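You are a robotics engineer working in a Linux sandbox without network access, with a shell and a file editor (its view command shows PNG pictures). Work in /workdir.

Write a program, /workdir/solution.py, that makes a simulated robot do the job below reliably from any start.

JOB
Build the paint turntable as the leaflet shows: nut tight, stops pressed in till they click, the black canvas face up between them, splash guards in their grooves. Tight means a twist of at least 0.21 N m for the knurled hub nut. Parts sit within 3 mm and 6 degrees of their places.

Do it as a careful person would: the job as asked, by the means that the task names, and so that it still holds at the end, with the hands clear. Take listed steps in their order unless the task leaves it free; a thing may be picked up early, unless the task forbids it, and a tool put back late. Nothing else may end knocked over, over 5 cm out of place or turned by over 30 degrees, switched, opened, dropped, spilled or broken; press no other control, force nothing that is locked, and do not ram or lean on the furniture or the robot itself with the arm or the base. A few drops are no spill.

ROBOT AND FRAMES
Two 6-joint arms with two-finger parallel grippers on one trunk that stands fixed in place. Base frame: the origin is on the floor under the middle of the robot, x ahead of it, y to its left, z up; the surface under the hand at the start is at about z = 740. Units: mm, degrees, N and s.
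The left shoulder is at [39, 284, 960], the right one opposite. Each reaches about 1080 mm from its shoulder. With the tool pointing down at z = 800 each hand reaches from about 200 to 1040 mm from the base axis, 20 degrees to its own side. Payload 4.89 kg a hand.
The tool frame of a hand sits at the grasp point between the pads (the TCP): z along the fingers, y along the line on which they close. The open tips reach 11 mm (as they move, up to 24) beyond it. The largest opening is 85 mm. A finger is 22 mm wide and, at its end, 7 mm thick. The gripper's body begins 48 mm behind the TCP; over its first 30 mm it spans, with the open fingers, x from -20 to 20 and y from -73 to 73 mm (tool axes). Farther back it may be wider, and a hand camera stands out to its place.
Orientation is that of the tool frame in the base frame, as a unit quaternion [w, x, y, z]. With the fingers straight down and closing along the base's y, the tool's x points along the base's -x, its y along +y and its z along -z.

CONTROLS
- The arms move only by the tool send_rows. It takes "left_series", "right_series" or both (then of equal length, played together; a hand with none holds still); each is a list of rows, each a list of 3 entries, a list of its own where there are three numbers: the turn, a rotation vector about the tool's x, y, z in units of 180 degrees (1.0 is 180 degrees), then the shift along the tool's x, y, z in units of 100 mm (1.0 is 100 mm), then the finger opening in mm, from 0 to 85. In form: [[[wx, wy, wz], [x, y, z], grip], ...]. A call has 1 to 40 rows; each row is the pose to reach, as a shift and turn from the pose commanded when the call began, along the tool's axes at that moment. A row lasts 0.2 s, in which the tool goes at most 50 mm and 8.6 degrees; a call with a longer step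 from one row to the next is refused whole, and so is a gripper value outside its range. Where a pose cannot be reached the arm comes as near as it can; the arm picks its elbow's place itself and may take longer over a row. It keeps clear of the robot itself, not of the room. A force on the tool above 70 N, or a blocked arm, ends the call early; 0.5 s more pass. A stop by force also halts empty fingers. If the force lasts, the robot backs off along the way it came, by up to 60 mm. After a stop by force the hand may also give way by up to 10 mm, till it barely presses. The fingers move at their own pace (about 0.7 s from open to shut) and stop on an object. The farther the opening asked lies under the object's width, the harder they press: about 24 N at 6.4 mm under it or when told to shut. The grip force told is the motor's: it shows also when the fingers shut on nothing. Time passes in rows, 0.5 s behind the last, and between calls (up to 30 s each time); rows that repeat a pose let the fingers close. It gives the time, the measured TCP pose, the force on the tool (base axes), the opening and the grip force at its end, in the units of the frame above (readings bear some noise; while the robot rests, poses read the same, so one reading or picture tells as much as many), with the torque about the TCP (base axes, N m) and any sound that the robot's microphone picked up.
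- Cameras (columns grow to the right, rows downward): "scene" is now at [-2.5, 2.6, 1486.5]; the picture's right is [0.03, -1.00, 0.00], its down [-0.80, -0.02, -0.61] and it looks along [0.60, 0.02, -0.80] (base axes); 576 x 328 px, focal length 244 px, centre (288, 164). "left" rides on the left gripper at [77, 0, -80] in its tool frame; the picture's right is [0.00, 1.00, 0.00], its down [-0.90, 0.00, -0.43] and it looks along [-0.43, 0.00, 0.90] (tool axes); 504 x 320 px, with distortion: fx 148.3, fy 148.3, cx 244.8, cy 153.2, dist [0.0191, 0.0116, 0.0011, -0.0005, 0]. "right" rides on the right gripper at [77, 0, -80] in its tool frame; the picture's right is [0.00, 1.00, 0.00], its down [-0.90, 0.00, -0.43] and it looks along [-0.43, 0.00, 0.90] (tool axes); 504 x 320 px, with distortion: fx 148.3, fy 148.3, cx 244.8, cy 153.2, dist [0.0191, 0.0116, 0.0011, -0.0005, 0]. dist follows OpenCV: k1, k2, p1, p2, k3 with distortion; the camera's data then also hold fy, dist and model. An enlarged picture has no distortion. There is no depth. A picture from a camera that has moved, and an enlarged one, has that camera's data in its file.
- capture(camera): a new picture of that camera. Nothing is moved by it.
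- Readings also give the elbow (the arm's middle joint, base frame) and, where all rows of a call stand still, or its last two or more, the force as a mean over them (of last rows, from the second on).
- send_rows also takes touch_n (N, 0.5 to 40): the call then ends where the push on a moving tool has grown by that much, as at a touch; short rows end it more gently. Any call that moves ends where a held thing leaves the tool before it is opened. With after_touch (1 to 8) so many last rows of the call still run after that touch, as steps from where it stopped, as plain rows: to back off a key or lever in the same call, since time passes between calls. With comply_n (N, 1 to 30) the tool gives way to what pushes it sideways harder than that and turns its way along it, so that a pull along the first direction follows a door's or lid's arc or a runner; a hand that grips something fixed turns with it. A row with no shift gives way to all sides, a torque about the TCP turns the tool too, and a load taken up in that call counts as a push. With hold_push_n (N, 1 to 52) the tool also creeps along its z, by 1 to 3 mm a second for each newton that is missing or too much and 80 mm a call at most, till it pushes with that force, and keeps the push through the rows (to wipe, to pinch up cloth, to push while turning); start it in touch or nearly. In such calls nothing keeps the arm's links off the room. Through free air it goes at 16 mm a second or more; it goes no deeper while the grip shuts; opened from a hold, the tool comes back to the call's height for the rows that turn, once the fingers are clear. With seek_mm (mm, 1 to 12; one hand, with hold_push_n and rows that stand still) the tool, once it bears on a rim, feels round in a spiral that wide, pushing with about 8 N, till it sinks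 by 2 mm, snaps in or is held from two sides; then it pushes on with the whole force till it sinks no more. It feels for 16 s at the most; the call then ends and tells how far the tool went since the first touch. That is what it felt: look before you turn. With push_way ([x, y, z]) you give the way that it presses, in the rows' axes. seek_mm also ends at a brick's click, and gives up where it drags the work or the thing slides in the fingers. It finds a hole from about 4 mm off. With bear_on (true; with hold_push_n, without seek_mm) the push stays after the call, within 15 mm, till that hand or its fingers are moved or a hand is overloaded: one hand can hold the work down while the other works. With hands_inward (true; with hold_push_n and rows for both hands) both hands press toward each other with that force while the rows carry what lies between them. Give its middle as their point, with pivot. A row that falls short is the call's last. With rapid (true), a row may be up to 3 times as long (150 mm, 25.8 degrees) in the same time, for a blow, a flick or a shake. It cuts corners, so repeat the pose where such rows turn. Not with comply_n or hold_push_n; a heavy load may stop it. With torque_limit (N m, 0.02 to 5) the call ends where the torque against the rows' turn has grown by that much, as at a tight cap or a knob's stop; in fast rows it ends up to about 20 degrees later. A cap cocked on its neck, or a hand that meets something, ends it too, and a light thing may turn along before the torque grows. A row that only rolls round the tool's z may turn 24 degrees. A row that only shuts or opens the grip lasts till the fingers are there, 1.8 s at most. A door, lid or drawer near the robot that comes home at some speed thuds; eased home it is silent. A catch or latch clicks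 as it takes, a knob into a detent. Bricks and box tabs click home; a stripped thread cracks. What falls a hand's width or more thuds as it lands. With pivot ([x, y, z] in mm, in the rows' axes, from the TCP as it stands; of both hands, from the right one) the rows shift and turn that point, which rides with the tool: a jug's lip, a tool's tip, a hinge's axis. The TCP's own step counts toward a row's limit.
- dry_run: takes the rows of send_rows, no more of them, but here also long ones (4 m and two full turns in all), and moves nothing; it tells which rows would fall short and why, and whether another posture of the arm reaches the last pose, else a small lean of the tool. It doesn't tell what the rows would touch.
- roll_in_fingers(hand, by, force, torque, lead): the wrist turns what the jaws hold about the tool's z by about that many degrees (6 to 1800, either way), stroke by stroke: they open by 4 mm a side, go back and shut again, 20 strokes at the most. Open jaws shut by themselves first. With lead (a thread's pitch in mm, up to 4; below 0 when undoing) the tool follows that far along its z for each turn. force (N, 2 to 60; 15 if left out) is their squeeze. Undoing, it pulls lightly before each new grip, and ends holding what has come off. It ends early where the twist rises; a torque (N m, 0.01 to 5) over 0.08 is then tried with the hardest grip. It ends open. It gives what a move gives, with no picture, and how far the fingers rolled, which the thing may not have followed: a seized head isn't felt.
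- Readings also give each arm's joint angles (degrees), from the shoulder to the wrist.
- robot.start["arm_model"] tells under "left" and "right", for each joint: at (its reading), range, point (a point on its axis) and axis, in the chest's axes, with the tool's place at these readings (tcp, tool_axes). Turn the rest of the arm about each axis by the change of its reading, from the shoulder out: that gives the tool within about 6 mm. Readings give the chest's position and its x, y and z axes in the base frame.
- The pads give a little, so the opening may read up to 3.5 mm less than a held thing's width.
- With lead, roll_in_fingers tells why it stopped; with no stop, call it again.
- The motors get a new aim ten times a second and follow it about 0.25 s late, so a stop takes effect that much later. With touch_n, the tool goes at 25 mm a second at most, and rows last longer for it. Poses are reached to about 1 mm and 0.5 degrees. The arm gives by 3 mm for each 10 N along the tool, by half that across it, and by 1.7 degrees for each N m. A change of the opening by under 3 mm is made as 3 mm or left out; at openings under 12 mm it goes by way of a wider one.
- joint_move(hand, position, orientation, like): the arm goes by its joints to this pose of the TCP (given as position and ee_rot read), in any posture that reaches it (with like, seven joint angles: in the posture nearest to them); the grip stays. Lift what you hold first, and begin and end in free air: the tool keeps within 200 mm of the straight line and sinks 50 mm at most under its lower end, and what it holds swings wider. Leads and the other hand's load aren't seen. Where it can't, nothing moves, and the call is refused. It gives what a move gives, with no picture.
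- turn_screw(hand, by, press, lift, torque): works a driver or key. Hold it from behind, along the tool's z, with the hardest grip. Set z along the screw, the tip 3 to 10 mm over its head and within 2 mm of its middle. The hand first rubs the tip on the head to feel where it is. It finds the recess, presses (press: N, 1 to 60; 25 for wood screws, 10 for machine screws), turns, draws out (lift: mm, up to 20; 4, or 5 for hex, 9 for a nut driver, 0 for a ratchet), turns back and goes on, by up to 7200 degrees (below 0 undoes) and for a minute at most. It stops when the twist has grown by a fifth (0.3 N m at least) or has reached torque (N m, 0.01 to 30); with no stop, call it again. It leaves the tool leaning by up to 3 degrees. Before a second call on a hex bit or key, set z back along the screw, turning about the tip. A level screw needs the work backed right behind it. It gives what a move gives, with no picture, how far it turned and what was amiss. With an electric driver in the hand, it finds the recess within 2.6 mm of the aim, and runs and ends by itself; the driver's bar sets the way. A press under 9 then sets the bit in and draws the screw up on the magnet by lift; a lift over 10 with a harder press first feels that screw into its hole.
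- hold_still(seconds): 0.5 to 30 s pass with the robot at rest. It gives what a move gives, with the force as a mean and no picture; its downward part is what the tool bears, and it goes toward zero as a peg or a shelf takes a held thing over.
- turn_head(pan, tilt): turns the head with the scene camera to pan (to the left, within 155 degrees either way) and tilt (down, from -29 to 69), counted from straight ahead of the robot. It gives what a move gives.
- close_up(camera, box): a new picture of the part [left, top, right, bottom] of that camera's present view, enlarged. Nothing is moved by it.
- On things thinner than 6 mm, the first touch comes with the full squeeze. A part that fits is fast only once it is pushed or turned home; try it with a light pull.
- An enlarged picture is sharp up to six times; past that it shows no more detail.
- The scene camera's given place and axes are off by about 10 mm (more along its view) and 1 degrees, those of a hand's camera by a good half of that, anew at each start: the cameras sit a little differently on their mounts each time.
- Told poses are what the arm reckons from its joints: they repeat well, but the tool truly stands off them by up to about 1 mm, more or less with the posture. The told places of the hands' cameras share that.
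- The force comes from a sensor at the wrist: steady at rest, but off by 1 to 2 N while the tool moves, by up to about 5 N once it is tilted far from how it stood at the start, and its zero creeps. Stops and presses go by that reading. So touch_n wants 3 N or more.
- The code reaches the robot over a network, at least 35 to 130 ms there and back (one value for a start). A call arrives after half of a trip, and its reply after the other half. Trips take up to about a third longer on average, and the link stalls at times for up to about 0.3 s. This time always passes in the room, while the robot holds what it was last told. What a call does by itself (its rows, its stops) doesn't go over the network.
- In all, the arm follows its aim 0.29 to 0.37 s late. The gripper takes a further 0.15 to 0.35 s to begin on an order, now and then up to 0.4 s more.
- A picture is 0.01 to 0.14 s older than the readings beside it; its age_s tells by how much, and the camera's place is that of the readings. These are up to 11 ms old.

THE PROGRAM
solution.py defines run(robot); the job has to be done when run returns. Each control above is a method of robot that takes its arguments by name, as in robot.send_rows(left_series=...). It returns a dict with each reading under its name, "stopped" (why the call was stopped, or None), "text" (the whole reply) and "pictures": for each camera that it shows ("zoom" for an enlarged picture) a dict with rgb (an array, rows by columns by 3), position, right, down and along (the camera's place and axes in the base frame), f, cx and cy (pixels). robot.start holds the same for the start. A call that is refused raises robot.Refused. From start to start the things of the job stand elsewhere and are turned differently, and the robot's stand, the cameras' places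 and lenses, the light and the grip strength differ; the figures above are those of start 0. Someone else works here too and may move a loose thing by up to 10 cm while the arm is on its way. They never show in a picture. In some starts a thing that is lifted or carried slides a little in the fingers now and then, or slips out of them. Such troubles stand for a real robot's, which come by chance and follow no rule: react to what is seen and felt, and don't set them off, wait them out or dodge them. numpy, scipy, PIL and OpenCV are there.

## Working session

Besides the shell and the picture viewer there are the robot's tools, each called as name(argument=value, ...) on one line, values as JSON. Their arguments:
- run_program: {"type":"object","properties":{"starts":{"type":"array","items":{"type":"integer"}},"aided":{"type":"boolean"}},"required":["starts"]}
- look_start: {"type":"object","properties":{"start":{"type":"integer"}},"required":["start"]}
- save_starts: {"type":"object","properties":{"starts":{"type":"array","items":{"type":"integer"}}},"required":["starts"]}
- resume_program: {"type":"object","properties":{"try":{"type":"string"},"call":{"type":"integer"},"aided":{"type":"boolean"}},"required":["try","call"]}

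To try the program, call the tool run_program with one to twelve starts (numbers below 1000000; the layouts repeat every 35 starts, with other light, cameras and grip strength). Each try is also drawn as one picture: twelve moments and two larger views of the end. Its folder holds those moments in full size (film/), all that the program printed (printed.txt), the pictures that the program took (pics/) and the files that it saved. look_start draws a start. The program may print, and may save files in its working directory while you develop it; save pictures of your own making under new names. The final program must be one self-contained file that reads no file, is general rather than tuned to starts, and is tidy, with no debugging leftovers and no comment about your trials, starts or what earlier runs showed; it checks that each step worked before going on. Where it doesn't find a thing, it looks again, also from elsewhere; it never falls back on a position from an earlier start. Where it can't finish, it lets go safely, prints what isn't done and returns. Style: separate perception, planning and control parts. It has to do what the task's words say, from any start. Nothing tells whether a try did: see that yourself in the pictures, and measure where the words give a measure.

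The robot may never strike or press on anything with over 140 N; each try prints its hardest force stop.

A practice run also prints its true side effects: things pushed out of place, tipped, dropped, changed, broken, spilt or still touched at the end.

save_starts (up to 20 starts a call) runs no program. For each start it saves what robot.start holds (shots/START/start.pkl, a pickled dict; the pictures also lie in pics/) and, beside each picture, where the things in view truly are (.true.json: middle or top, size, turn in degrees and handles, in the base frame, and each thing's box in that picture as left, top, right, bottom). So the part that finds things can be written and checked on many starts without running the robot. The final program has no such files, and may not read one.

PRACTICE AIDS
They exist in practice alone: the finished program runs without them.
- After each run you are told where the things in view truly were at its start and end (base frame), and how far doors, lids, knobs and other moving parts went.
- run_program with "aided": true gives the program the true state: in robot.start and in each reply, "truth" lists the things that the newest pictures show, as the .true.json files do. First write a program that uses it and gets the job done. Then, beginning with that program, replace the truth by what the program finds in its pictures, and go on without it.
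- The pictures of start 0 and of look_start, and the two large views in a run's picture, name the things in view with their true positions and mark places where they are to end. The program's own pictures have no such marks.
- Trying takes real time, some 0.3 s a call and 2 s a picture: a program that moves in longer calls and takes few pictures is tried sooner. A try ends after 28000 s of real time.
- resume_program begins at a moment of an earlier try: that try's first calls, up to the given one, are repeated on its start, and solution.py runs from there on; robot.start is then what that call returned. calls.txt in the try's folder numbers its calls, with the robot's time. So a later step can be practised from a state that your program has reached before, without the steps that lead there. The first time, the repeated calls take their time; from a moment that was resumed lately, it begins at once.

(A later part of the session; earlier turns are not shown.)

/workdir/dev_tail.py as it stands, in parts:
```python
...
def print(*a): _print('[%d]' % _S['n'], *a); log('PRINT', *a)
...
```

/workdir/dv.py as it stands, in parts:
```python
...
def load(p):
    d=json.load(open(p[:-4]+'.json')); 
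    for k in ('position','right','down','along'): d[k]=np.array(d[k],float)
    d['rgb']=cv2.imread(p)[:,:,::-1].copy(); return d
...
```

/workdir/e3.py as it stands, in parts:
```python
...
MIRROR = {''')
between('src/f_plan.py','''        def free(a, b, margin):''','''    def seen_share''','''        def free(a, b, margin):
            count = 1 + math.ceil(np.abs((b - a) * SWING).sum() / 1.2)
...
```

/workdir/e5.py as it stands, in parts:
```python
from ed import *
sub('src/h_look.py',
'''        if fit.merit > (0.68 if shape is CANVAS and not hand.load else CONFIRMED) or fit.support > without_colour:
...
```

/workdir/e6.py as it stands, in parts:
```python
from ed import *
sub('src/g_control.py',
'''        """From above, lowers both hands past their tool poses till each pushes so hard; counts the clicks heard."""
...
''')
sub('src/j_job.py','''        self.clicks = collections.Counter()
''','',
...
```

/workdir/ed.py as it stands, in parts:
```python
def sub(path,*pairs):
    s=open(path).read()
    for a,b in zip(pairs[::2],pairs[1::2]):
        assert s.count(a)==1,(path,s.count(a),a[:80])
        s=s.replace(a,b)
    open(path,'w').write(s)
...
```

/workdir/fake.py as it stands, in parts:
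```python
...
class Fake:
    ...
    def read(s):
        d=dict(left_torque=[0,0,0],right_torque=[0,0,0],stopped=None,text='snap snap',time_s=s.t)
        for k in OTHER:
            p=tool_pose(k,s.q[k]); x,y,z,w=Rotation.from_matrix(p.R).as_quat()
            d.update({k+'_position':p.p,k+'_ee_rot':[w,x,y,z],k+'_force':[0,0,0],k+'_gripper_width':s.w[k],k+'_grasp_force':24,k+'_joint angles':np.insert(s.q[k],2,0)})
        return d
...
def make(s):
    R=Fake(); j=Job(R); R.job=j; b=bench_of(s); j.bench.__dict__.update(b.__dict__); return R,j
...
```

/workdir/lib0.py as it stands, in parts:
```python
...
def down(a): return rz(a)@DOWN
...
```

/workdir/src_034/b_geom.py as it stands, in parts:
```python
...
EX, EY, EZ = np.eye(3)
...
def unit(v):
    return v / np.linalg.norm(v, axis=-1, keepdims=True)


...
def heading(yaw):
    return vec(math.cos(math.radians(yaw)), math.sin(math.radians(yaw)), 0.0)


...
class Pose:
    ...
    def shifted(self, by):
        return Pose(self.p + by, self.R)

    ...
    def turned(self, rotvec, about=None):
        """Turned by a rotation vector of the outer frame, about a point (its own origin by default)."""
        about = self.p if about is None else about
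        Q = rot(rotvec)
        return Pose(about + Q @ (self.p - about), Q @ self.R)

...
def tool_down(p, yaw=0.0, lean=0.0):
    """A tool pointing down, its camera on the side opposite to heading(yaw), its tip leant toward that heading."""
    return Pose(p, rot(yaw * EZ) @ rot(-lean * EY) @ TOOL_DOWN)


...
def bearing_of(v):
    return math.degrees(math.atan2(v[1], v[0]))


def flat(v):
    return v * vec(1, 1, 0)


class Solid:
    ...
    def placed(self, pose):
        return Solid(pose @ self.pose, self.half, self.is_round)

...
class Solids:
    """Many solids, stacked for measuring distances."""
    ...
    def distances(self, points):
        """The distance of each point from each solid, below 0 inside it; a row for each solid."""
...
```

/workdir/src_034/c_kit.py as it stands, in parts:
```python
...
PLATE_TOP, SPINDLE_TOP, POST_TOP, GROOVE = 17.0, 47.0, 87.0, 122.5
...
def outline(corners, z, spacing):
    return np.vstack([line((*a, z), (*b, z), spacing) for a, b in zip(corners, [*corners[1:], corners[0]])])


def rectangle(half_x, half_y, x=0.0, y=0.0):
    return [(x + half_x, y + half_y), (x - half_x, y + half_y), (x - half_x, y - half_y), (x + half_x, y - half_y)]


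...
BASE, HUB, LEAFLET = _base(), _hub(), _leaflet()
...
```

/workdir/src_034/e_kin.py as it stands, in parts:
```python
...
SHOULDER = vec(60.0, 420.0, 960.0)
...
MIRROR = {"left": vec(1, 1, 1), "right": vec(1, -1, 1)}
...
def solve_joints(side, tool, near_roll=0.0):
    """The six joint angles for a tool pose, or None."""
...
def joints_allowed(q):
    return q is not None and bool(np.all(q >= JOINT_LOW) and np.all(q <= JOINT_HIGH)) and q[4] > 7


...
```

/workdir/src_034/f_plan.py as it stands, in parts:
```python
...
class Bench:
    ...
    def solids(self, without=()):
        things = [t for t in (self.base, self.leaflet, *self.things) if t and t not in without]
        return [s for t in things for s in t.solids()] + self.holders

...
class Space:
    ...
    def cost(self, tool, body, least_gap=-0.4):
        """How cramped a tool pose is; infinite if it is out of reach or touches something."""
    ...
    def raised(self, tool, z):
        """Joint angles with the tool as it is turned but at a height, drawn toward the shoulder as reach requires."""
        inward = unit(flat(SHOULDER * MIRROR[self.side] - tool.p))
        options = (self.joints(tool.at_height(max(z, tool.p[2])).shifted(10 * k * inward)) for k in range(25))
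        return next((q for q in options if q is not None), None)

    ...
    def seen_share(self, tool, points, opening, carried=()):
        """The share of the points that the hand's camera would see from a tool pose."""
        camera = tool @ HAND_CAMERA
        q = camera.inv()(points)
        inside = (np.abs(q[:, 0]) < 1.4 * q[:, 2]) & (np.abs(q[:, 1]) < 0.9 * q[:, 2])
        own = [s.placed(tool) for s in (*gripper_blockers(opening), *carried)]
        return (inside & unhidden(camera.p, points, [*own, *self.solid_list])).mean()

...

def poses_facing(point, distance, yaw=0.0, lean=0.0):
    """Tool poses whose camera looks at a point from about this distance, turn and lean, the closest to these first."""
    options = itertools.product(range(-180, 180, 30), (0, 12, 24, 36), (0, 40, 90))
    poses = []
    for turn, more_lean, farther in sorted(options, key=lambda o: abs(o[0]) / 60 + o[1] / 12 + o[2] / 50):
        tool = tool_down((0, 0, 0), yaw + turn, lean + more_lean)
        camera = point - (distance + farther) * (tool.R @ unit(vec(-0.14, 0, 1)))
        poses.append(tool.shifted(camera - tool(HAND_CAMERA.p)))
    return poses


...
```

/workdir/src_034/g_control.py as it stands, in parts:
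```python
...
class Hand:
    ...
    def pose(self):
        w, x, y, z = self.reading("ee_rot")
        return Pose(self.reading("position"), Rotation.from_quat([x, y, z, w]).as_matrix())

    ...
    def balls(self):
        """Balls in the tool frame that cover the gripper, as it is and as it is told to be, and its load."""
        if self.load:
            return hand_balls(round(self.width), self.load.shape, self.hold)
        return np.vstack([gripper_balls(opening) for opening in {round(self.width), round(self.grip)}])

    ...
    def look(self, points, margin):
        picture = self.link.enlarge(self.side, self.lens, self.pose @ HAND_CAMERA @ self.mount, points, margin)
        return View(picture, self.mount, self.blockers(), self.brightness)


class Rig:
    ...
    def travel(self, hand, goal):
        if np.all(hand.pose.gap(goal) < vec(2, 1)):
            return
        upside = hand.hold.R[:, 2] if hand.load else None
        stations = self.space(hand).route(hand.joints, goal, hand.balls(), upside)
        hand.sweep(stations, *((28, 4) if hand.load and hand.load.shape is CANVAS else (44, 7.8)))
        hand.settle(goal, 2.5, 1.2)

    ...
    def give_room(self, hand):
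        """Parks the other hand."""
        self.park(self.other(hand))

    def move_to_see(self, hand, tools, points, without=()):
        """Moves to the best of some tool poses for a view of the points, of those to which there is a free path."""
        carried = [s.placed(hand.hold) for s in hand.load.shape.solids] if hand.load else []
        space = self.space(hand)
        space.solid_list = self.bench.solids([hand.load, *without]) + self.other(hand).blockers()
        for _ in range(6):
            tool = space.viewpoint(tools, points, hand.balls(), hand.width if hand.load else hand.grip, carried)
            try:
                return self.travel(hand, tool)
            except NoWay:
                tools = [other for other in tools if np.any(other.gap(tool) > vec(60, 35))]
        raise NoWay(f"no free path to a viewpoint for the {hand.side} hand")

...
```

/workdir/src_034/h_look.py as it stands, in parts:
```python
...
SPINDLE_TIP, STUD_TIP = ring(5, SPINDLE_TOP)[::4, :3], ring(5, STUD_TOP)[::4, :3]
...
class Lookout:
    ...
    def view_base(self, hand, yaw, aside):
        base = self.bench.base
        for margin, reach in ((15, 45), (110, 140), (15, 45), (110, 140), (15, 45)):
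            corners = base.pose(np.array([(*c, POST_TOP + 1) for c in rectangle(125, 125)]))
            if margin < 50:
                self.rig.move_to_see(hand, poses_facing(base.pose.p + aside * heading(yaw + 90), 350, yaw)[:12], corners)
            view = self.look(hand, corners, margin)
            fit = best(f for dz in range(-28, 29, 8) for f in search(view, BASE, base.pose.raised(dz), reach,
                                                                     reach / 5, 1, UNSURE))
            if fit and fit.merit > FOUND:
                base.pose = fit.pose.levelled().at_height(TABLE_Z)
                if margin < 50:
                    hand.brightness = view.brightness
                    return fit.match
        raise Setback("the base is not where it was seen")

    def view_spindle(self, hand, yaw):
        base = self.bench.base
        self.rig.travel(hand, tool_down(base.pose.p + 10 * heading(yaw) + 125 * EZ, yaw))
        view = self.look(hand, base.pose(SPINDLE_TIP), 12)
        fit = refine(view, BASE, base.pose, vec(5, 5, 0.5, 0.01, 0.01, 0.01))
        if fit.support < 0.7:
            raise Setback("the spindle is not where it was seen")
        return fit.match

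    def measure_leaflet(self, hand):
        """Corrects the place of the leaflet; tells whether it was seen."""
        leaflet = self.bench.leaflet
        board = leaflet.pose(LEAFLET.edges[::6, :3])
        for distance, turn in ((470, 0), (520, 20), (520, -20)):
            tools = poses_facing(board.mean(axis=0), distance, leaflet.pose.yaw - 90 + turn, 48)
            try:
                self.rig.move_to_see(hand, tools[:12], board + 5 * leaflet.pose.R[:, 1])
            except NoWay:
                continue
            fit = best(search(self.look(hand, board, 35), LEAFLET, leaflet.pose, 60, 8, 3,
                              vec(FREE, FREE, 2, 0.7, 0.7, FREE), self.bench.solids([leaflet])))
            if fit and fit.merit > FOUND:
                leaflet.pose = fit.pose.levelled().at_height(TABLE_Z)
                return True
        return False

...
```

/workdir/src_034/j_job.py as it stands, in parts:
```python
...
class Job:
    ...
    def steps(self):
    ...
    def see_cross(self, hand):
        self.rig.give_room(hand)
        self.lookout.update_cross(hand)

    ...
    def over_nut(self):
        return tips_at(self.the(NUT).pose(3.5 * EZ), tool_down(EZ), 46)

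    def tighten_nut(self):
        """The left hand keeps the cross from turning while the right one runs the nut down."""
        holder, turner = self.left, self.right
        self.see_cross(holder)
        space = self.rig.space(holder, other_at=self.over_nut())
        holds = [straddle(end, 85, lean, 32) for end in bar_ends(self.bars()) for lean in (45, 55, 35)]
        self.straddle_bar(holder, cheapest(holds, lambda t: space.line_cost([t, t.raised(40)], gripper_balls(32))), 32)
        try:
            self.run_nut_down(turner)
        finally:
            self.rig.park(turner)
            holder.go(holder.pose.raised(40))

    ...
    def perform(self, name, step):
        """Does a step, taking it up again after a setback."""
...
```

```bash
cd /workdir && cat fake.py && cat t52.py && cat t51.py && cat t49.py && cat dev_tail.py && cat ed.py && cat mk.py
```

```text
"""kinematic stand-in: fake.py layouts..."""
exec(open('t7.py').read().split("\nif __name__")[0])
import traceback; WATCH=os.environ.get("WATCH")
class Fake:
    class Refused(Exception): pass
    def __init__(s):
        s.q={k:solve_joints(k,PARKED[k]) for k in OTHER}; s.w={k:85. for k in OTHER}; s.t=0; s.n=0; s.job=None; s.worst=(99,)
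        s.start=dict(s.read(),pictures={k:dict(f=148,cx=245,cy=153,rgb=np.zeros((320,504,3))) for k in OTHER})
    def read(s):
        d=dict(left_torque=[0,0,0],right_torque=[0,0,0],stopped=None,text='snap snap',time_s=s.t)
        for k in OTHER:
            p=tool_pose(k,s.q[k]); x,y,z,w=Rotation.from_matrix(p.R).as_quat()
            d.update({k+'_position':p.p,k+'_ee_rot':[w,x,y,z],k+'_force':[0,0,0],k+'_gripper_width':s.w[k],k+'_grasp_force':24,k+'_joint angles':np.insert(s.q[k],2,0)})
        return d
    def send_rows(s,touch_n=None,**a):
        s.n+=1
        for key,rows in a.items():
            k=key[:-7]; P=tool_pose(k,s.q[k]); last=P; assert 0<len(rows)<=40
            for w,x,g in rows:
                p=P@Pose(np.array(x)*100,rot(np.array(w)*180)); d=last.gap(p); assert d[0]<=50 and d[1]<=8.6,d; last=p
                q=solve_joints(k,p,near_roll=s.q[k][5])
                if q is None or np.any(q<JOINT_LOW-4) or np.any(q>JOINT_HIGH+4) or np.abs(q-s.q[k]).max()>25: print('  JOINTS',k,q,s.q[k]); assert q is not None
                s.q[k]=q
            h=s.job.rig.hands[k]; s.w[k]=max(g,s.w[k]) if h.load else g
        s.t+=.2*len(rows)+.7
        return s.read()
    def hold_still(s,**a): s.t+=.7; return s.read()
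    def roll_in_fingers(s,**a): return dict(s.read(),stopped='torque asked',**{'fingers rolled':2200})
_seize=Hand.seize
def seize(h,thing,g):
    j=h.jaws
    def jaws(o): j(o); h.link.robot.w[h.side]=g.width; h.link.readings[h.side+'_gripper_width']=g.width
    h.jaws=jaws; r=_seize(h,thing,g); del h.jaws; return r
Hand.seize=seize
Lookout.sight=lambda s,hand,thing,*a,**k: thing.pose
Lookout.held_part=lambda s,h: h.load.pose
def _hg(s,hand):
    guard, tool, watcher = hand.load, hand.pose, s.rig.other(hand); rim=guard.pose(GUARD.edges[::5,:3]); t0=s.link.robot.t
    s.rig.move_to_see(watcher, poses_before_face(rim.mean(axis=0), guard.pose.R[:, 1], watcher.pose), rim, [guard])
    sp=s.rig.space(watcher); sp.solid_list=s.bench.solids([guard])+hand.blockers(); d=rim.mean(axis=0)-watcher.pose(HAND_CAMERA.p)
    if WATCH: print('   watch',watcher.side,'seen %.2f square %.2f dist %.0f t %.0f'%(sp.seen_share(watcher.pose,rim,watcher.grip),abs(unit(d)@guard.pose.R[:,1]),np.linalg.norm(d),s.link.robot.t-t0))
    s.rig.park(watcher)
    return guard.pose
Lookout.held_guard=_hg
_feel=Hand.feel
Hand.feel=lambda h,p,f,step=4.: _feel(h,p,f,step) or (1. if f==3. and step==2. else 0.)
def press(r,tools,push): r.play_both({k:[t.raised(d) for d in (15,0,35)] for k,t in tools.items()}); r.link.clicks+=2
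Rig.press_both=press
def make(s):
    R=Fake(); j=Job(R); R.job=j; b=bench_of(s); j.bench.__dict__.update(b.__dict__); return R,j
if __name__=='__main__':
  for s in [int(a) for a in sys.argv[1:]]:
    R,j=make(s); out=[]; c00=time.process_time()
    for name,f in j.steps()[1:]:
        t0,c0=R.t,time.process_time()
        try: j.perform(name,f)
        except Exception as e: print(s,name,repr(e),traceback.format_exc()[-1500:]); break
        out.append('%.0f+%.0f'%(R.t-t0,time.process_time()-c0))
    j.withdraw(); print(s,' '.join(out),'| total %.0f+%.0f'%(R.t,time.process_time()-c00),flush=True)
"""replay sights and loads against the truth"""
exec(open('t49.py').read().rsplit('\nif __name__',1)[0])
TRUE = {'base': 'turntable base', 'hub': 'turntable hub', 'stop': 'canvas stop', 'canvas': 'primed canvas'}
def err(c,shape,pose):
    p=pose((0,0,(shape.height+(-10 if shape is STOP else 0))/2))
    T=[t for t in c['truth'] if TRUE.get(shape.name,shape.name) in t['name'] and 'centre' in t]
    if not T: return None
    t=min(T,key=lambda t:np.linalg.norm(p-t['centre'])); return p-t['centre'],t['tilt']
def all_cases(kind,pats=('028','029','032','033','034')):
    for d in sorted(x for p in pats for x in glob.glob(f'runs/{p}_*/cases.pkl')):
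        run=d.split('/')[1]; P=log_pics(run)
        for c in cases(run):
            if c['kind']==kind and c['n'] in P: yield run,c,(lambda c=c,P=P: View(pic(P[c['n']]),un(c['mount']),un(c['blockers']),c['brightness']))
if __name__=='__main__':
    out=collections.defaultdict(list)
    for run,c,view in all_cases('sight'):
        sh=SHAPES[c['shape']]
        if sh is not BASE and (sh not in BARS or not c['args'] or c['args'][0] is None): continue
        v=view(); g=un(c['guess']); o=un(c['others']); turn=c['args'][2] if len(c['args'])>2 else 8; sp=np.r_[RESTING[:5],turn]
        a,b=[refine(v,sh,g,sp,o,cap) for cap in (2.5,1.0)]; E=[err(c,sh,x) for x in (g,a.pose,b.pose)]
        if E[0] is None: continue
        e=[np.linalg.norm(x[0][:2]) for x in E]; pick=e[1] if a.support>=b.support else e[2]; out[sh.name].append(e+[pick])
        if abs(e[1]-e[2])>0.8: print(run,c['n'],sh.name,'guess %.1f | %.1f sup %.2f n %d | %.1f sup %.2f n %d'%(e[0],e[1],a.support,a.count,e[2],b.support,b.count),flush=True)
    for k,v in out.items(): print(k,len(v),np.mean(v,axis=0),np.percentile(v,95,axis=0))
exec(open('t49.py').read().rsplit('\nif __name__',1)[0])
run=sys.argv[1]; ims=[]
for n in map(int,sys.argv[2:]):
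    c,v=load_case(run,n); sh=SHAPES[c['shape']]; o=un(c['others'])
    ims+=[draw(v,[(sh,un(c['guess']),o)],1),draw(v,[(sh,un(c['result']),o)] if c['result'] else [],1)]
sheet(ims,2)
exec(open('t31.py').read().rsplit('\nif __name__',1)[0])
def load_case(run,n):
    c=[c for c in cases(run) if c['kind'] in('load','sight') and c['n']==n][-1]
    v=View(pic(log_pics(run)[n]),un(c['mount']),un(c['blockers']),c['brightness']); return c,v
if __name__=='__main__':
  ims=[]; run=sys.argv[1]
  for n in map(int,sys.argv[2:]):
    c,v=load_case(run,n); sh=SHAPES[c['shape']]
    ims+=[draw(v,[(sh,un(c['guess']))],1),draw(v,[(sh,un(c['result']))] if c['result'] else [],1)]
    print(n,un(c['tool']).p,un(c['tool']).R[:,2],un(c['tool']).inv()(un(c['guess']).p),[t for t in c['truth'] if c['shape'] in t['name']])
  sheet(ims,2)


# ---------------------------------------------------------------- development wrapper
import json, time, traceback
np.set_printoptions(precision=2, suppress=True, linewidth=200)
_LOG = open('log.txt', 'w'); _S = dict(n=RESUME['n'] if RESUME else 0, t=0, truth=[], pics=0)
SHAPES = {s.name: s for s in (BASE, HUB, LEAFLET, ORANGE_BAR, GREEN_BAR, WASHER, BEARING, NUT, STOP, CANVAS, GUARD)}
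TRUE = {'base': 'turntable base', 'hub': 'turntable hub', 'stop': 'canvas stop', 'canvas': 'primed canvas'}
def log(*a):
    _LOG.write('[%d %.0fs] ' % (_S['n'], _S['t']) + ' '.join(str(x) for x in a) + '\n'); _LOG.flush()
_print = print
def print(*a): _print('[%d]' % _S['n'], *a); log('PRINT', *a)
def vs_truth(shape, pose):
    zs = shape.edges[:, 2]; c = pose((0, 0, (zs.max() + (-10 if shape is STOP else 0)) / 2))
    T = [t for t in _S['truth'] if TRUE.get(shape.name, shape.name) in t['name'] and 'centre' in t]
    if not T: return ''
    t = min(T, key=lambda t: np.linalg.norm(c - t['centre']))
    return ' | err %s yaw %.1f truetilt %s' % ((c - t['centre']).round(1), wrap(pose.yaw - t['yaw'], shape.period or 1e-9) if shape.period else 0, t['tilt'])
_call = Link.call
def _call2(self, name, **a):
    _S['n'] += 1
    try: r = _call(self, name, **a)
    except Setback as e: log('REFUSED', name, e); raise
    _S['t'] = r.get('time_s', _S['t'])
    if name in ('close_up', 'capture'): _S['pics'] += 1; _S['truth'] = r.get('truth') or []
    heard = [l for l in r['text'].splitlines() if l.startswith('heard') or 'heard:' in l]
    sides = [s for s in OTHER if s + '_series' in a or a.get('hand') == s]
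    if r['stopped'] or heard or name == 'roll_in_fingers' or len(sides) == 2 or 'touch_n' in a:
        log('  ', name, [(s[0], r[s + '_position'], r[s + '_force'], r[s + '_gripper_width']) for s in sides], (r['stopped'] or '')[:110], heard or '', r.get('fingers rolled', ''))
    return r
Link.call = _call2
def wrap_method(cls, name, after=None, before=None):
    f = getattr(cls, name)
    def g(self, *a, **k):
        b = before(self, *a, **k) if before else None
        r = f(self, *a, **k)
        if after: after(self, r, b, *a, **k)
        return r
    setattr(cls, name, g)
_fits = []
_Fit = Fit.__init__
def _fit2(self, *a): _Fit(self, *a); _fits.append(self); del _fits[:-60]
Fit.__init__ = _fit2
def _bestfit():
    f = max(_fits, key=lambda f: f.support * min(1, 0.3 + f.colour), default=None)
    return 'no fit' if not f else 'merit %.2f sup %.2f col %.2f shown %.2f n %d (%d fits)' % (f.merit, f.support, f.colour, f.shown, f.count, len(_fits))
def _after_sight(self, r, b, hand, thing, *a, **k):
    log('sight', hand.side[0], thing.shape.name, _bestfit(), 'NONE' + vs_truth(thing.shape, thing.pose) if r is None else 'moved %s %.1f' % ((r.p - thing.pose.p)[:2], wrap(r.yaw - thing.pose.yaw)) + vs_truth(thing.shape, r))
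wrap_method(Lookout, 'sight', _after_sight, lambda *a, **k: _fits.clear())
def _before_load(self, hand): _fits.clear(); return hand.hold
def _after_load(self, r, b, hand):
    log('load', hand.side[0], hand.load.shape.name, _bestfit(), 'hold change', hand.hold.p - b.p, rotvec_of(hand.hold.R @ b.R.T), vs_truth(hand.load.shape, hand.load.pose))
wrap_method(Lookout, 'measure_load', _after_load, _before_load)
wrap_method(Lookout, 'calibrate', lambda s, r, b, h: log('cal', h.side, h.mount.p, rotvec_of(h.mount.R), vs_truth(BASE, s.bench.base.pose)))
wrap_method(Lookout, 'find_again', lambda s, r, b, h, t: log('found again', t.shape.name, t.pose.p, vs_truth(t.shape, t.pose)))
wrap_method(Lookout, 'find_base', lambda s, r, b, h: log('found base', s.bench.base.pose.p, vs_truth(BASE, s.bench.base.pose)))
wrap_method(Lookout, 'take_stock', lambda s, r, b, h: log('stock', s.bench.leaflet.pose.p, s.bench.leaflet.pose.yaw, [(t.shape.name[:5], *t.pose.p[:2].round().tolist()) for t in s.bench.things]))
wrap_method(Hand, 'seize', lambda s, r, b, t, g: log('seize', s.side[0], t.shape.name, r, 'width', s.width, 'force', s.reading('grasp_force'), 'tool', s.pose.p, s.pose.R[:, 2]))
wrap_method(Carrier, 'reach_for', lambda s, r, b, t, seat: log('plan', t.shape.name, r[2].side, 'cost %.1f' % r[2].cost, 'wide', r[2].grasp.wide, 'pinch' * r[2].grasp.is_pinch, '' if r[1] is seat else 'VIA tilt %.0f' % r[2].place.tilt))
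wrap_method(Carrier, 'lower', lambda s, r, b, h, place, seat: log('lower', r, 'off', h.load.pose.p - place.p))
wrap_method(Hand, 'dip', lambda s, r, b, *a: log('dip', r))
wrap_method(Hand, 'force_at_rest', lambda s, r, b: log('   at rest', r, s.reading('torque'), 'before', b, 'tool', s.pose.p), lambda s: (s.reading('force'), s.reading('torque')))
wrap_method(Carrier, 'drag', lambda s, r, b, bar: log('dragged', r, b.p, b.yaw, '->', bar.pose.p, bar.pose.yaw), lambda s, bar: bar.pose)
wrap_method(Rig, 'press_both', lambda s, r, b, *a: log('pressed', s.link.clicks))
import pickle
def _plain(o):
    if isinstance(o, Pose): return ('Pose', o.p, o.R)
    if isinstance(o, Solid): return ('Solid', o.pose.p, o.pose.R, o.half, o.is_round)
    if isinstance(o, Shape): return ('Shape', o.name)
    if isinstance(o, (list, tuple)): return [_plain(x) for x in o]
    return o
_CASES = open('cases.pkl', 'wb'); _views = []
_hl = Lookout.look
def _look2(self, *a): v = _hl(self, *a); _views[:] = [v]; return v
Lookout.look = _look2
def _case(kind, L, hand, thing, guess, **k):
    v = _views[0]
    pickle.dump(dict(kind=kind, n=_S['n'], side=hand.side, shape=thing.shape.name, guess=_plain(guess), tool=_plain(hand.pose), mount=_plain(hand.mount), brightness=v.brightness,
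                     blockers=_plain(v.blockers), others=_plain(L.bench.solids([thing])), truth=_S['truth'], **k), _CASES); _CASES.flush()
wrap_method(Lookout, 'sight', lambda s, r, b, hand, thing, *a, **k: _case('sight', s, hand, thing, thing.pose, args=a, kw=k, result=_plain(r)))
wrap_method(Lookout, 'measure_load', lambda s, r, b, hand: _case('load', s, hand, hand.load, b, result=_plain(hand.load.pose)), lambda s, hand: hand.load.pose)
def _P(p): return [p.p.tolist(), p.R.tolist()]
def dump(job, step):
    b = job.bench; things = [b.base, b.leaflet, *b.things]
    d = dict(n=_S['n'], step=step, things=[[t.shape.name, _P(t.pose), things.index(t.parent) if t.parent in things else None] for t in things],
             holders=[[_P(s.pose), s.half.tolist(), s.is_round] for s in b.holders],
             spots=[p.tolist() for p in b.spots],
             hands={s: dict(mount=_P(h.mount), brightness=h.brightness, grip=h.grip, lens={k: float(h.lens[k]) for k in ('f', 'cx', 'cy')}) for s, h in job.rig.hands.items()},
             readings={k: v for k, v in job.rig.link.readings.items() if k.startswith(('left_', 'right_'))})
    json.dump(d, open('state_%02d.json' % step, 'w'), default=lambda o: np.asarray(o).tolist())
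def restore(robot):
    robot.start = {**RESUME['readings'], **robot.start, 'pictures': {s: dict(h['lens'], rgb=np.zeros((320, 504, 3))) for s, h in RESUME['hands'].items()}}
    job = Job(robot); b = job.bench
    things = [Thing(SHAPES[n], Pose(*p)) for n, p, _ in RESUME['things']]
    for t, (_, _, k) in zip(things, RESUME['things']): t.parent = None if k is None else things[k]
    b.base, b.leaflet, b.things = things[0], things[1], things[2:]
    b.holders = [Solid(Pose(*p), h, r) for p, h, r in RESUME['holders']]
    b.spots = [np.array(p) for p in RESUME.get('spots', [])]
    for s, h in RESUME['hands'].items():
        hand = job.rig.hands[s]; hand.mount, hand.brightness, hand.grip = Pose(*h['mount']), h['brightness'], h['grip']
    return job
_steps = Job.steps
def _steps2(job):
    def wrapped(k, name, f):
        def g():
            if k: dump(job, k)
            log('=== STEP', k, name, 'cpu %.0f' % time.process_time(), 'pics', _S['pics']); f()
        return g
    return [(name, wrapped(k, name, f)) for k, (name, f) in enumerate(_steps(job))][RESUME['step'] if RESUME else 0:LAST + 1]
Job.steps = _steps2
_run, _Job = run, Job
def run(robot):
    global Job
    if RESUME:
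        job = restore(robot); Job = lambda robot: job
    try: _run(robot)
    except Exception: print(traceback.format_exc()[-900:])
    log('END cpu %.0f' % time.process_time(), 'pics', _S['pics'])
def _truths(shape): return [(t['centre'], t['yaw'], t['tilt']) for t in _S['truth'] if TRUE.get(shape.name, shape.name) in t['name'] and 'centre' in t]
def _after_rest(s, r, b, view, thing, near, reach):
    log('resting', thing.shape.name, 'reach', reach, 'cpu %.0f' % (time.process_time() - b), [(p(thing.shape.middle).round().tolist(), round(p.tilt)) for p in r[:3]], '| truth', _truths(thing.shape))
    pickle.dump(dict(kind='rest', n=_S['n'], shape=thing.shape.name, camera=_plain(view.camera), brightness=view.brightness, blockers=_plain(view.blockers), near=near, reach=reach, truth=_S['truth'],
                     things=[(t.shape.name, _plain(t.pose), t is thing) for t in (s.bench.base, s.bench.leaflet, *s.bench.things)], holders=_plain(s.bench.holders), spots=s.bench.spots, result=_plain(r)), _CASES); _CASES.flush()
wrap_method(Lookout, 'resting_poses', _after_rest, lambda *a: time.process_time())
def sub(path,*pairs):
    s=open(path).read()
    for a,b in zip(pairs[::2],pairs[1::2]):
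        assert s.count(a)==1,(path,s.count(a),a[:80])
        s=s.replace(a,b)
    open(path,'w').write(s)
def between(path,start,end,new):
    s=open(path).read(); i=s.index(start); j=len(s) if end is None else s.index(end,i)
    open(path,'w').write(s[:i]+new+s[j:])
"""mk.py [final] | [state.json] [last_step] [extra.py]"""
import sys,os,json
src=''.join(open('src/'+f).read() for f in sorted(os.listdir('src')) if f.endswith('.py'))
a=sys.argv[1:]
if 'final' not in a:
    st=[x for x in a if x.endswith('.json')]; last=[int(x) for x in a if x.isdigit()]; ex=[x for x in a if x.endswith('.py')]
    R=json.load(open(st[0])) if st else None
    src+='\nRESUME = %r\nLAST = %d\n'%(R,last[0] if last else 99)+open('dev_tail.py').read()+''.join(open(x).read() for x in ex)
    if R: print('resume at call',R['n'],'step',R['step'])
open('solution.py','w').write(src); compile(src,'solution.py','exec')
```

```bash
cd /workdir && ./lg.sh 034_49 2>/dev/null | head -60; ls runs | tail -20; cat lg.sh
```

```text
030_start37
030_start40
030_start44
030_start47
031_start38
031_start41
031_start46
031_start48
032_start2
032_start3
032_start5
032_start6
033_start13
033_start7
033_start8
033_start9
034_start46
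034_start49
034_start51
034_start52
#!/bin/bash
# lg.sh run [from] [to] : compact log
awk -v a=${2:-0} -v b=${3:-99999} '{n=substr($1,2)+0; if(n>=a && n<=b) print}' runs/$1/log.txt | grep -v "send_rows\|load_at" | sed -e 's/splash guard/guard/; s/merit [0-9.]* //; s/ shown [0-9.]*//; s/  */ /g; s/hold change/hc/; s/truetilt/tt/' | cut -c1-${4:-170}
```

```bash
cd /workdir && ./lg.sh 034_start49 | head -40; cat runs/034_start49/printed.txt | tail; cat runs/034_start49/calls.txt | head -60; cat t7.py | head -60
```

```text
[0 0s] === STEP 0 find the kit cpu 1 pics 0
[13 29s] PRINT calibrating again: the spindle is not where it was seen
[26 60s] cal left [-0.05 1. 9.79] [ 0.35 0.32 -0.26] | err [0.6 0.4 0.5] yaw 0.1 tt 0
[29 73s] PRINT calibrating again: no free viewpoint for the right hand
[29 73s] PRINT calibrating again: no free viewpoint for the right hand
[29 73s] PRINT calibrating again: no free viewpoint for the right hand
[29 73s] PRINT calibrating again: no free viewpoint for the right hand
[29 73s] PRINT Stopped, as the right camera's views of the base do not agree. Not done: find the kit; lay the first washer on the base; put on the thrust bearing; put on 
[29 73s] END cpu 14 pics 13
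[13] calibrating again: the spindle is not where it was seen
[29] calibrating again: no free viewpoint for the right hand
[29] calibrating again: no free viewpoint for the right hand
[29] calibrating again: no free viewpoint for the right hand
[29] calibrating again: no free viewpoint for the right hand
[29] Stopped, as the right camera's views of the base do not agree. Not done: find the kit; lay the first washer on the base; put on the thrust bearing; put on the hub; lay in the orange arm; lay the green arm across it; lay on the second washer; put on the nut; tighten the nut; put in the stops; press the stops home; lay in the canvas; square the cross to the base; put in the splash guards.
1 2.2 s send_rows
2 6.4 s send_rows
3 8.0 s send_rows
4 11.6 s send_rows
5 13.1 s turn_head
6 13.2 s capture
7 13.5 s close_up
8 20.5 s send_rows
9 20.6 s close_up
10 25.8 s send_rows
11 25.9 s close_up
12 28.7 s send_rows
13 28.8 s close_up
14 34.1 s send_rows
15 34.2 s close_up
16 35.0 s close_up
17 42.1 s send_rows
18 42.2 s close_up
19 47.5 s send_rows
20 47.6 s close_up
21 50.8 s send_rows
22 50.9 s close_up
23 55.4 s send_rows
24 55.5 s close_up
25 59.9 s send_rows
26 60.0 s close_up
27 67.6 s send_rows
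28 67.7 s close_up
29 73.1 s send_rows
exec(open('dev.py').read()); exec(''.join(open('src/'+f).read() for f in sorted(os.listdir('src')) if f[0] in 'ghij'))
LEAF={0:(707,-256,0),1:(710,-256,0),5:(655,-250,1.8),8:(754,-245,-4),9:(702,-250,-1.5),12:(698,-250,.4),15:(735,-250,-2.7),17:(748,-248,0),10:(707,-250,0),3:(676,-247,.8)}
def bench_of(s):
    b=Bench(); t=T(s,'primed')[0]['centre']; ox,oy=t[0]-1025,t[1]-20
    def th(shape,x,y,z,yaw=0): b.things.append(Thing(shape,upright(x,y,z,yaw))); return b.things[-1]
    t=T(s,'turntable base')[0]; b.base=Thing(BASE,upright(*t['centre'][:2],740,wrap(t['yaw'],90)))
    x,y,a=LEAF.get(s,(707,-252,0)); b.leaflet=Thing(LEAFLET,upright(x+ox,y+oy,740,a))
    for y in (71,-1): th(WASHER,891+ox,y+oy,758)
    for x in (496,442,388,334): th(STOP,x+ox,85+oy,754)
    for y in (-103,-138,-173,-208): th(GUARD,410+ox,y+oy,746)
    th(CANVAS,1025+ox,20+oy,780)
    for sh,n in ((BEARING,'bearing'),(HUB,'turntable hub'),(NUT,'nut'),(ORANGE_BAR,'orange'),(GREEN_BAR,'green')):
        t=T(s,n)[0]; th(sh,*t['centre'][:2],740,t['yaw'])
    b.add_holders(); return b
def space(b,side,without=()):
    o='left' if side=='right' else 'right'
    return Space(side,b.obstacles(without),arm_balls(o,solve_joints(o,PARKED[o]),85))
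class Car:
  def __init__(s,b): s.b=b
  def plans(s,thing,seat): return grasp_plans([space(s.b,x,[thing]) for x in ('left','right')],thing,seat)
  def mount(s,thing,seat):
    b=s.b; P=s.plans(thing,seat)
    if not P: print('  !!',thing.shape.name,'NO PLAN',end=''); thing.pose=seat.places()[0]; thing.parent=seat.parent; return
    c,side,g,place=P[0]; sp=space(b,side,[thing]); tool=thing.pose@g.tool; out=way_out(sp,thing,g); body=hand_balls(g.width,thing.shape,g.lifted.inv())
    above=place.raised(seat.entry+12)@g.lifted
    try:
        r0=space(b,sp.side).route(solve_joints(sp.side,PARKED[sp.side]),tool.shifted(thing.pose.R@g.back),hand_balls(g.wide))
        r1=sp.route(sp.joints(out[-1]),above,body,g.lifted.R[2]); n='%d/%d'%(len(r0),len(r1))
    except Setback as e: n='!!'+str(e)
    lean=math.degrees(math.acos(min(1,-tool.R[2,2])))
    if side=='right' or c>4 or n[0]=='!' or out[0].gap(out[1])[0] or lean>1: print(' | %s %s c%.1f l%d %s%s'%(thing.shape.name[:3],sp.side[0],c,lean,n,' slide' if out[0].gap(out[1])[0] else ''),end='')
    if thing.shape is CANVAS: print(' yaw %d->%d cross %d j5 %d %d'%(bearing_of(tool.R[:,2]),bearing_of(above.R[:,2]),wrap(place.yaw,90),sp.joints(tool)[4],sp.joints(above)[4]),end='')
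    thing.pose=place; thing.parent=seat.parent
if __name__=='__main__':
  for s in [int(a) for a in sys.argv[1:]] or [0,1,2,3,5,6,7,8,9,10,11,12,13,14,15,16,17,18,19]:
    b=bench_of(s); print(s,end=''); t0=time.time(); j=Job.__new__(Job); j.bench=b; j.carrier=Car(b)
    for f in (j.first_washer,j.bearing,j.hub,j.orange_arm,j.green_arm,j.second_washer,j.nut): f()
    for bar,x in itertools.product(j.bars(),(82,-82)): j.carrier.mount(j.loose(STOP),Seat(bar,turns_at(x,17),7))
    for bar in j.bars():
        pair=[x for x in b.all(STOP) if x.parent is bar]
        plan=lambda: pressing_poses([space(b,x) for x in ('left','right')],[x.pose(24*EZ) for x in pair])
        print(' | press',round(bar.pose.yaw),[round(j.cross_turned(a,plan)[0],1) for a in (0,45,-45)],end='')
    C,hub=j.the(CANVAS),j.the(HUB); seat=Seat(hub,turns_at(0,48,QUARTERS),14)
    cs={a:j.cross_turned(a,lambda:min((p.cost for p in j.carrier.plans(C,seat)),default=math.inf)) for a in range(-45,45,15)}
    print(' |',[round(float(c),1) for c in cs.values()],end=''); a=min(cs,key=cs.get); b.move(hub,hub.pose.turned(a*EZ)); j.carrier.mount(C,seat); b.move(hub,hub.pose.turned(-a*EZ))
    j.guards()
    print('  %.0fs'%(time.time()-t0),flush=True)
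```

```bash
cd /workdir && cat > e1.py <<'EOF'
from ed import *
sub('src/f_plan.py',
'''def poses_facing(point''','''def poses_leant(side, tool, about):
    """A tool pose, and others that lean back toward the shoulder about a point and so take less reach."""
    axis = np.cross(EZ, unit(flat(SHOULDER * MIRROR[side] - tool.p)))
    return [tool.turned(lean * axis, about) for lean in (0, 12, 24)]


def poses_facing(point''')
sub('src/g_control.py',
'''    def move_to_see(self, hand, tools, points, without=()):
        """Moves to the best of some tool poses for a view of the points, of those to which there is a free path."""
        carried = [s.placed(hand.hold) for s in hand.load.shape.solids] if hand.load else []
        space = self.space(hand)
''','''    def move_to_see(self, hand, tools, points, without=(), choice=None):
        """Moves to the best of some tool poses for a view of the points, of those to which there is a free path.

        With a choice, only so many of the first that are within reach count.
        """
        carried = [s.placed(hand.hold) for s in hand.load.shape.solids] if hand.load else []
        space = self.space(hand)
        if choice:
            tools = [tool for tool in tools if space.cost(tool, hand.balls(), 8.0) < math.inf][:choice]
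''')
sub('src/h_look.py',
'''                self.rig.move_to_see(hand, poses_facing(base.pose.p + aside * heading(yaw + 90), 350, yaw)[:12], corners)
''','''                tools = poses_facing(base.pose.p + aside * heading(yaw + 90), 350, yaw)
                self.rig.move_to_see(hand, tools, corners, choice=12)
''',
'''        self.rig.travel(hand, tool_down(base.pose.p + 10 * heading(yaw) + 125 * EZ, yaw))
        view = self.look(hand, base.pose(SPINDLE_TIP), 12)
''','''        tip, tool = base.pose(SPINDLE_TIP), tool_down(base.pose.p + 10 * heading(yaw) + 125 * EZ, yaw)
        self.rig.move_to_see(hand, poses_leant(hand.side, tool, tip[0]), tip, choice=1)
        view = self.look(hand, tip, 12)
''',
'''self.rig.move_to_see(hand, tools[:12], board + 5 * leaflet.pose.R[:, 1])''','''self.rig.move_to_see(hand, tools, board + 5 * leaflet.pose.R[:, 1], choice=12)''')
sub('src/j_job.py',
'''        """The left hand keeps the cross from turning while the right one runs the nut down."""
        holder, turner = self.left, self.right
        self.see_cross(holder)
        space = self.rig.space(holder, other_at=self.over_nut())
''','''        """One hand keeps the cross from turning while the other runs the nut down."""
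        self.see_cross(self.left)
        within_reach = joints_allowed(solve_joints("right", self.over_nut().raised(60)))
        holder, turner = (self.left, self.right) if within_reach else (self.right, self.left)
        space = self.rig.space(holder, other_at=self.over_nut())
''')
EOF
python3 e1.py && cat > fuzz2.py <<'EOF'
"""whole job with the base moved: fuzz2.py seed0 seed1"""
exec(open('fake.py').read().split("\nif __name__")[0])
class Stub: pass
def fake_look(s,hand,points,margin):
    v=Stub(); v.brightness=1; s.last=(hand.side,hand.pose); return v
def cal(j,hand):
    L=j.lookout; j.rig.give_room(hand); hand.grip=85.; base=j.bench.base; out=[]
    corners = base.pose(np.array([(*c, POST_TOP + 1) for c in rectangle(125, 125)]))
    for yaw,aside in ((0,95),(-90,-95)):
        j.rig.move_to_see(hand, poses_facing(base.pose.p + aside * heading(yaw + 90), 350, yaw), corners, choice=12)
        out.append((round(bearing_of(-hand.pose.R[:,0])),round(180-hand.pose.tilt),round(float(j.rig.space(hand).seen_share(hand.pose,corners,85)),1)))
    for yaw in (-110,-20,70):
        tip, tool = base.pose(SPINDLE_TIP), tool_down(base.pose.p + 10 * heading(yaw) + 125 * EZ, yaw)
        j.rig.move_to_see(hand, poses_leant(hand.side, tool, tip[0]), tip, choice=1); out.append(round(180-hand.pose.tilt))
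    return out
for seed in range(int(sys.argv[1]),int(sys.argv[2])):
    rng=np.random.default_rng(seed); s=int(rng.choice([0,1,3,5,8,9,10,12,15,17]))
    R,j=make(s); b=j.bench; p0=b.base.pose
    for _ in range(500):
        d=rng.uniform(40,100)*heading(rng.uniform(0,360)); pose=p0.shifted(d).turned(rng.uniform(-10,10)*EZ)
        others=Solids(b.solids([b.base])); pts=pose(np.vstack([outline(rectangle(134,134),z,8.)[:,:3] for z in (2,10,16)]+[BASE.edges[:,:3]]))
        if others.distances(pts).min()>8: break
    else: print(seed,'no room'); continue
    b.base.pose=pose; print(seed,'layout',s,'base',pose.p[:2].round(),'d',d[:2].round(),'yaw %.0f'%pose.yaw,end=' ')
    try: print(cal(j,j.left),cal(j,j.right),end=' ')
    except Exception as e: print('CAL',repr(e),end=' ')
    if len(sys.argv)>3: print(); continue
    for name,f in j.steps()[1:]:
        try: j.perform(name,f)
        except Exception as e: print('FAIL',name,repr(e)[:200],end=' '); break
    print('t %.0f'%R.t,flush=True)
EOF
(timeout 560 python3 fuzz2.py 0 6 > f0.txt 2>&1 & timeout 560 python3 fuzz2.py 6 12 > f1.txt 2>&1; wait); cat f0.txt f1.txt
```

```text
0 layout 15 base [668. 102.] d [ -5. -42.] yaw -5 [(0, 0, 1.0), (-90, 0, 1.0), 0, 0, 0] [(-60, 0, 1.0), (-90, 0, 1.0), 0, 0, 0] t 649
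1 layout 8 base [626.  72.] d [-29.  82.] yaw -1 [(0, 0, 1.0), (-90, 0, 1.0), 0, 0, 0] [(0, 0, 1.0), (-90, 0, 1.0), 0, 0, 0] t 690
2 layout 15 base [663.  69.] d [-10. -75.] yaw -5 [(0, 0, 1.0), (-90, 0, 1.0), 0, 0, 0] [(-60, 0, 1.0), (-90, 0, 1.0), 0, 0, 0] t 660
3 layout 15 base [631. 163.] d [-42.  19.] yaw 1 [(0, 0, 1.0), (-90, 0, 1.0), 0, 0, 0] [(60, 24, 0.8), (60, 12, 1.0), 0, 0, 0] t 644
4 layout 12 base [641.  48.] d [-14. -42.] yaw 1 [(0, 0, 1.0), (-90, 0, 1.0), 0, 0, 0] [(0, 0, 1.0), (-90, 0, 1.0), 0, 0, 0] t 638
5 layout 10 base [713. -31.] d [ 8. 79.] yaw -1 [(0, 0, 1.0), (-90, 0, 1.0), 0, 0, 0] [(0, 0, 1.0), (-90, 0, 1.0), 0, 0, 0] FAIL put on the thrust bearing Cramped('no hand can get at the thrust bearing') t 68
6 layout 8 base [666.  31.] d [11. 41.] yaw 7 [(0, 0, 1.0), (-90, 0, 1.0), 0, 0, 0] [(0, 0, 1.0), (-90, 0, 1.0), 0, 0, 0] t 682
7 layout 17 base [645.  47.] d [-10.  57.] yaw -5 [(0, 0, 1.0), (-90, 0, 1.0), 0, 0, 0] [(0, 0, 1.0), (-90, 0, 1.0), 0, 0, 0] t 655
8 layout 12 base [637.  53.] d [-18. -37.] yaw 4 [(0, 0, 1.0), (-90, 0, 1.0), 0, 0, 0] [(0, 0, 1.0), (-90, 0, 1.0), 0, 0, 0] t 643
9 layout 8 base [639.  73.] d [-16.  83.] yaw 6 [(0, 0, 1.0), (-90, 0, 1.0), 0, 0, 0] [(0, 0, 1.0), (-90, 0, 1.0), 0, 0, 0] t 686
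10 layout 12 base [622.  54.] d [-33. -36.] yaw -1 [(0, 0, 1.0), (-90, 0, 1.0), 0, 0, 0] [(0, 0, 1.0), (-90, 0, 1.0), 0, 0, 0] t 639
11 layout 1 base [ 714. -106.] d [13. 40.] yaw -5 [(0, 0, 1.0), (-90, 0, 1.0), 0, 0, 0] [(0, 0, 1.0), (-90, 0, 1.0), 0, 0, 0] t 693
```

```bash
cd /workdir && sed -e 's/rng.choice(\[0,1,3,5,8,9,10,12,15,17\])/rng.choice([12,15,15,14,16,18,19])/; s/d=rng.uniform(40,100)\*heading(rng.uniform(0,360))/d=rng.uniform(70,100)*heading(rng.uniform(20,130))/' fuzz2.py > fuzz3.py && (timeout 560 python3 fuzz3.py 0 6 > f0.txt 2>&1 & timeout 560 python3 fuzz3.py 6 12 > f1.txt 2>&1; wait); cat f0.txt f1.txt
```

```text
0 layout 18 base [671.  80.] d [16. 90.] yaw 9 [(0, 0, 1.0), (-90, 0, 1.0), 0, 0, 0] [(-60, 0, 1.0), (-90, 0, 1.0), 0, 0, 0] t 663
1 layout 14 base [672. 181.] d [17. 91.] yaw -3 [(0, 0, 1.0), (-90, 0, 1.0), 0, 0, 0] [(60, 24, 0.8), (-30, 0, 1.0), 0, 0, 0] t 660
2 layout 18 base [640.  77.] d [-15.  87.] yaw -6 [(0, 0, 1.0), (-90, 0, 1.0), 0, 0, 0] [(0, 0, 1.0), (-90, 0, 1.0), 0, 0, 0] t 651
3 layout 18 base [631.  63.] d [-24.  73.] yaw 2 [(0, 0, 1.0), (-90, 0, 1.0), 0, 0, 0] [(0, 0, 1.0), (-90, 0, 1.0), 0, 0, 0] t 657
4 layout 18 base [622.  58.] d [-33.  68.] yaw 1 [(0, 0, 1.0), (-90, 0, 1.0), 0, 0, 0] [(0, 0, 1.0), (-90, 0, 1.0), 0, 0, 0] t 623
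5 layout 16 base [677. 132.] d [22. 92.] yaw -4 [(0, 0, 1.0), (-90, 0, 1.0), 0, 0, 0] [(-120, 0, 1.0), (-90, 0, 1.0), 0, 0, 0] t 640
6 layout 14 base [656. 190.] d [  1. 100.] yaw 3 [(0, 0, 1.0), (-90, 0, 1.0), 0, 0, 0] [(60, 24, 0.8), (90, 12, 1.0), 0, 0, 0] t 665
7 layout 19 base [679.  83.] d [-26.  93.] yaw -5 [(0, 0, 1.0), (-90, 0, 1.0), 0, 0, 0] [(-60, 0, 1.0), (-90, 0, 1.0), 0, 0, 0] t 659
8 layout 18 base [630.  61.] d [-25.  71.] yaw -2 [(0, 0, 1.0), (-90, 0, 1.0), 0, 0, 0] [(0, 0, 1.0), (-90, 0, 1.0), 0, 0, 0] t 659
9 layout 15 base [626. 223.] d [-47.  79.] yaw 8 CAL NoWay('no free viewpoint for the right hand') t 672
10 layout 18 base [640.  63.] d [-15.  73.] yaw -7 [(0, 0, 1.0), (-90, 0, 1.0), 0, 0, 0] [(0, 0, 1.0), (-90, 0, 1.0), 0, 0, 0] t 633
11 layout 12 base [734. 144.] d [79. 54.] yaw -1 [(0, 0, 1.0), (-90, 0, 1.0), 0, 0, 0] [(30, 12, 0.8), (-90, 0, 1.0), 0, 0, 0] t 644
```

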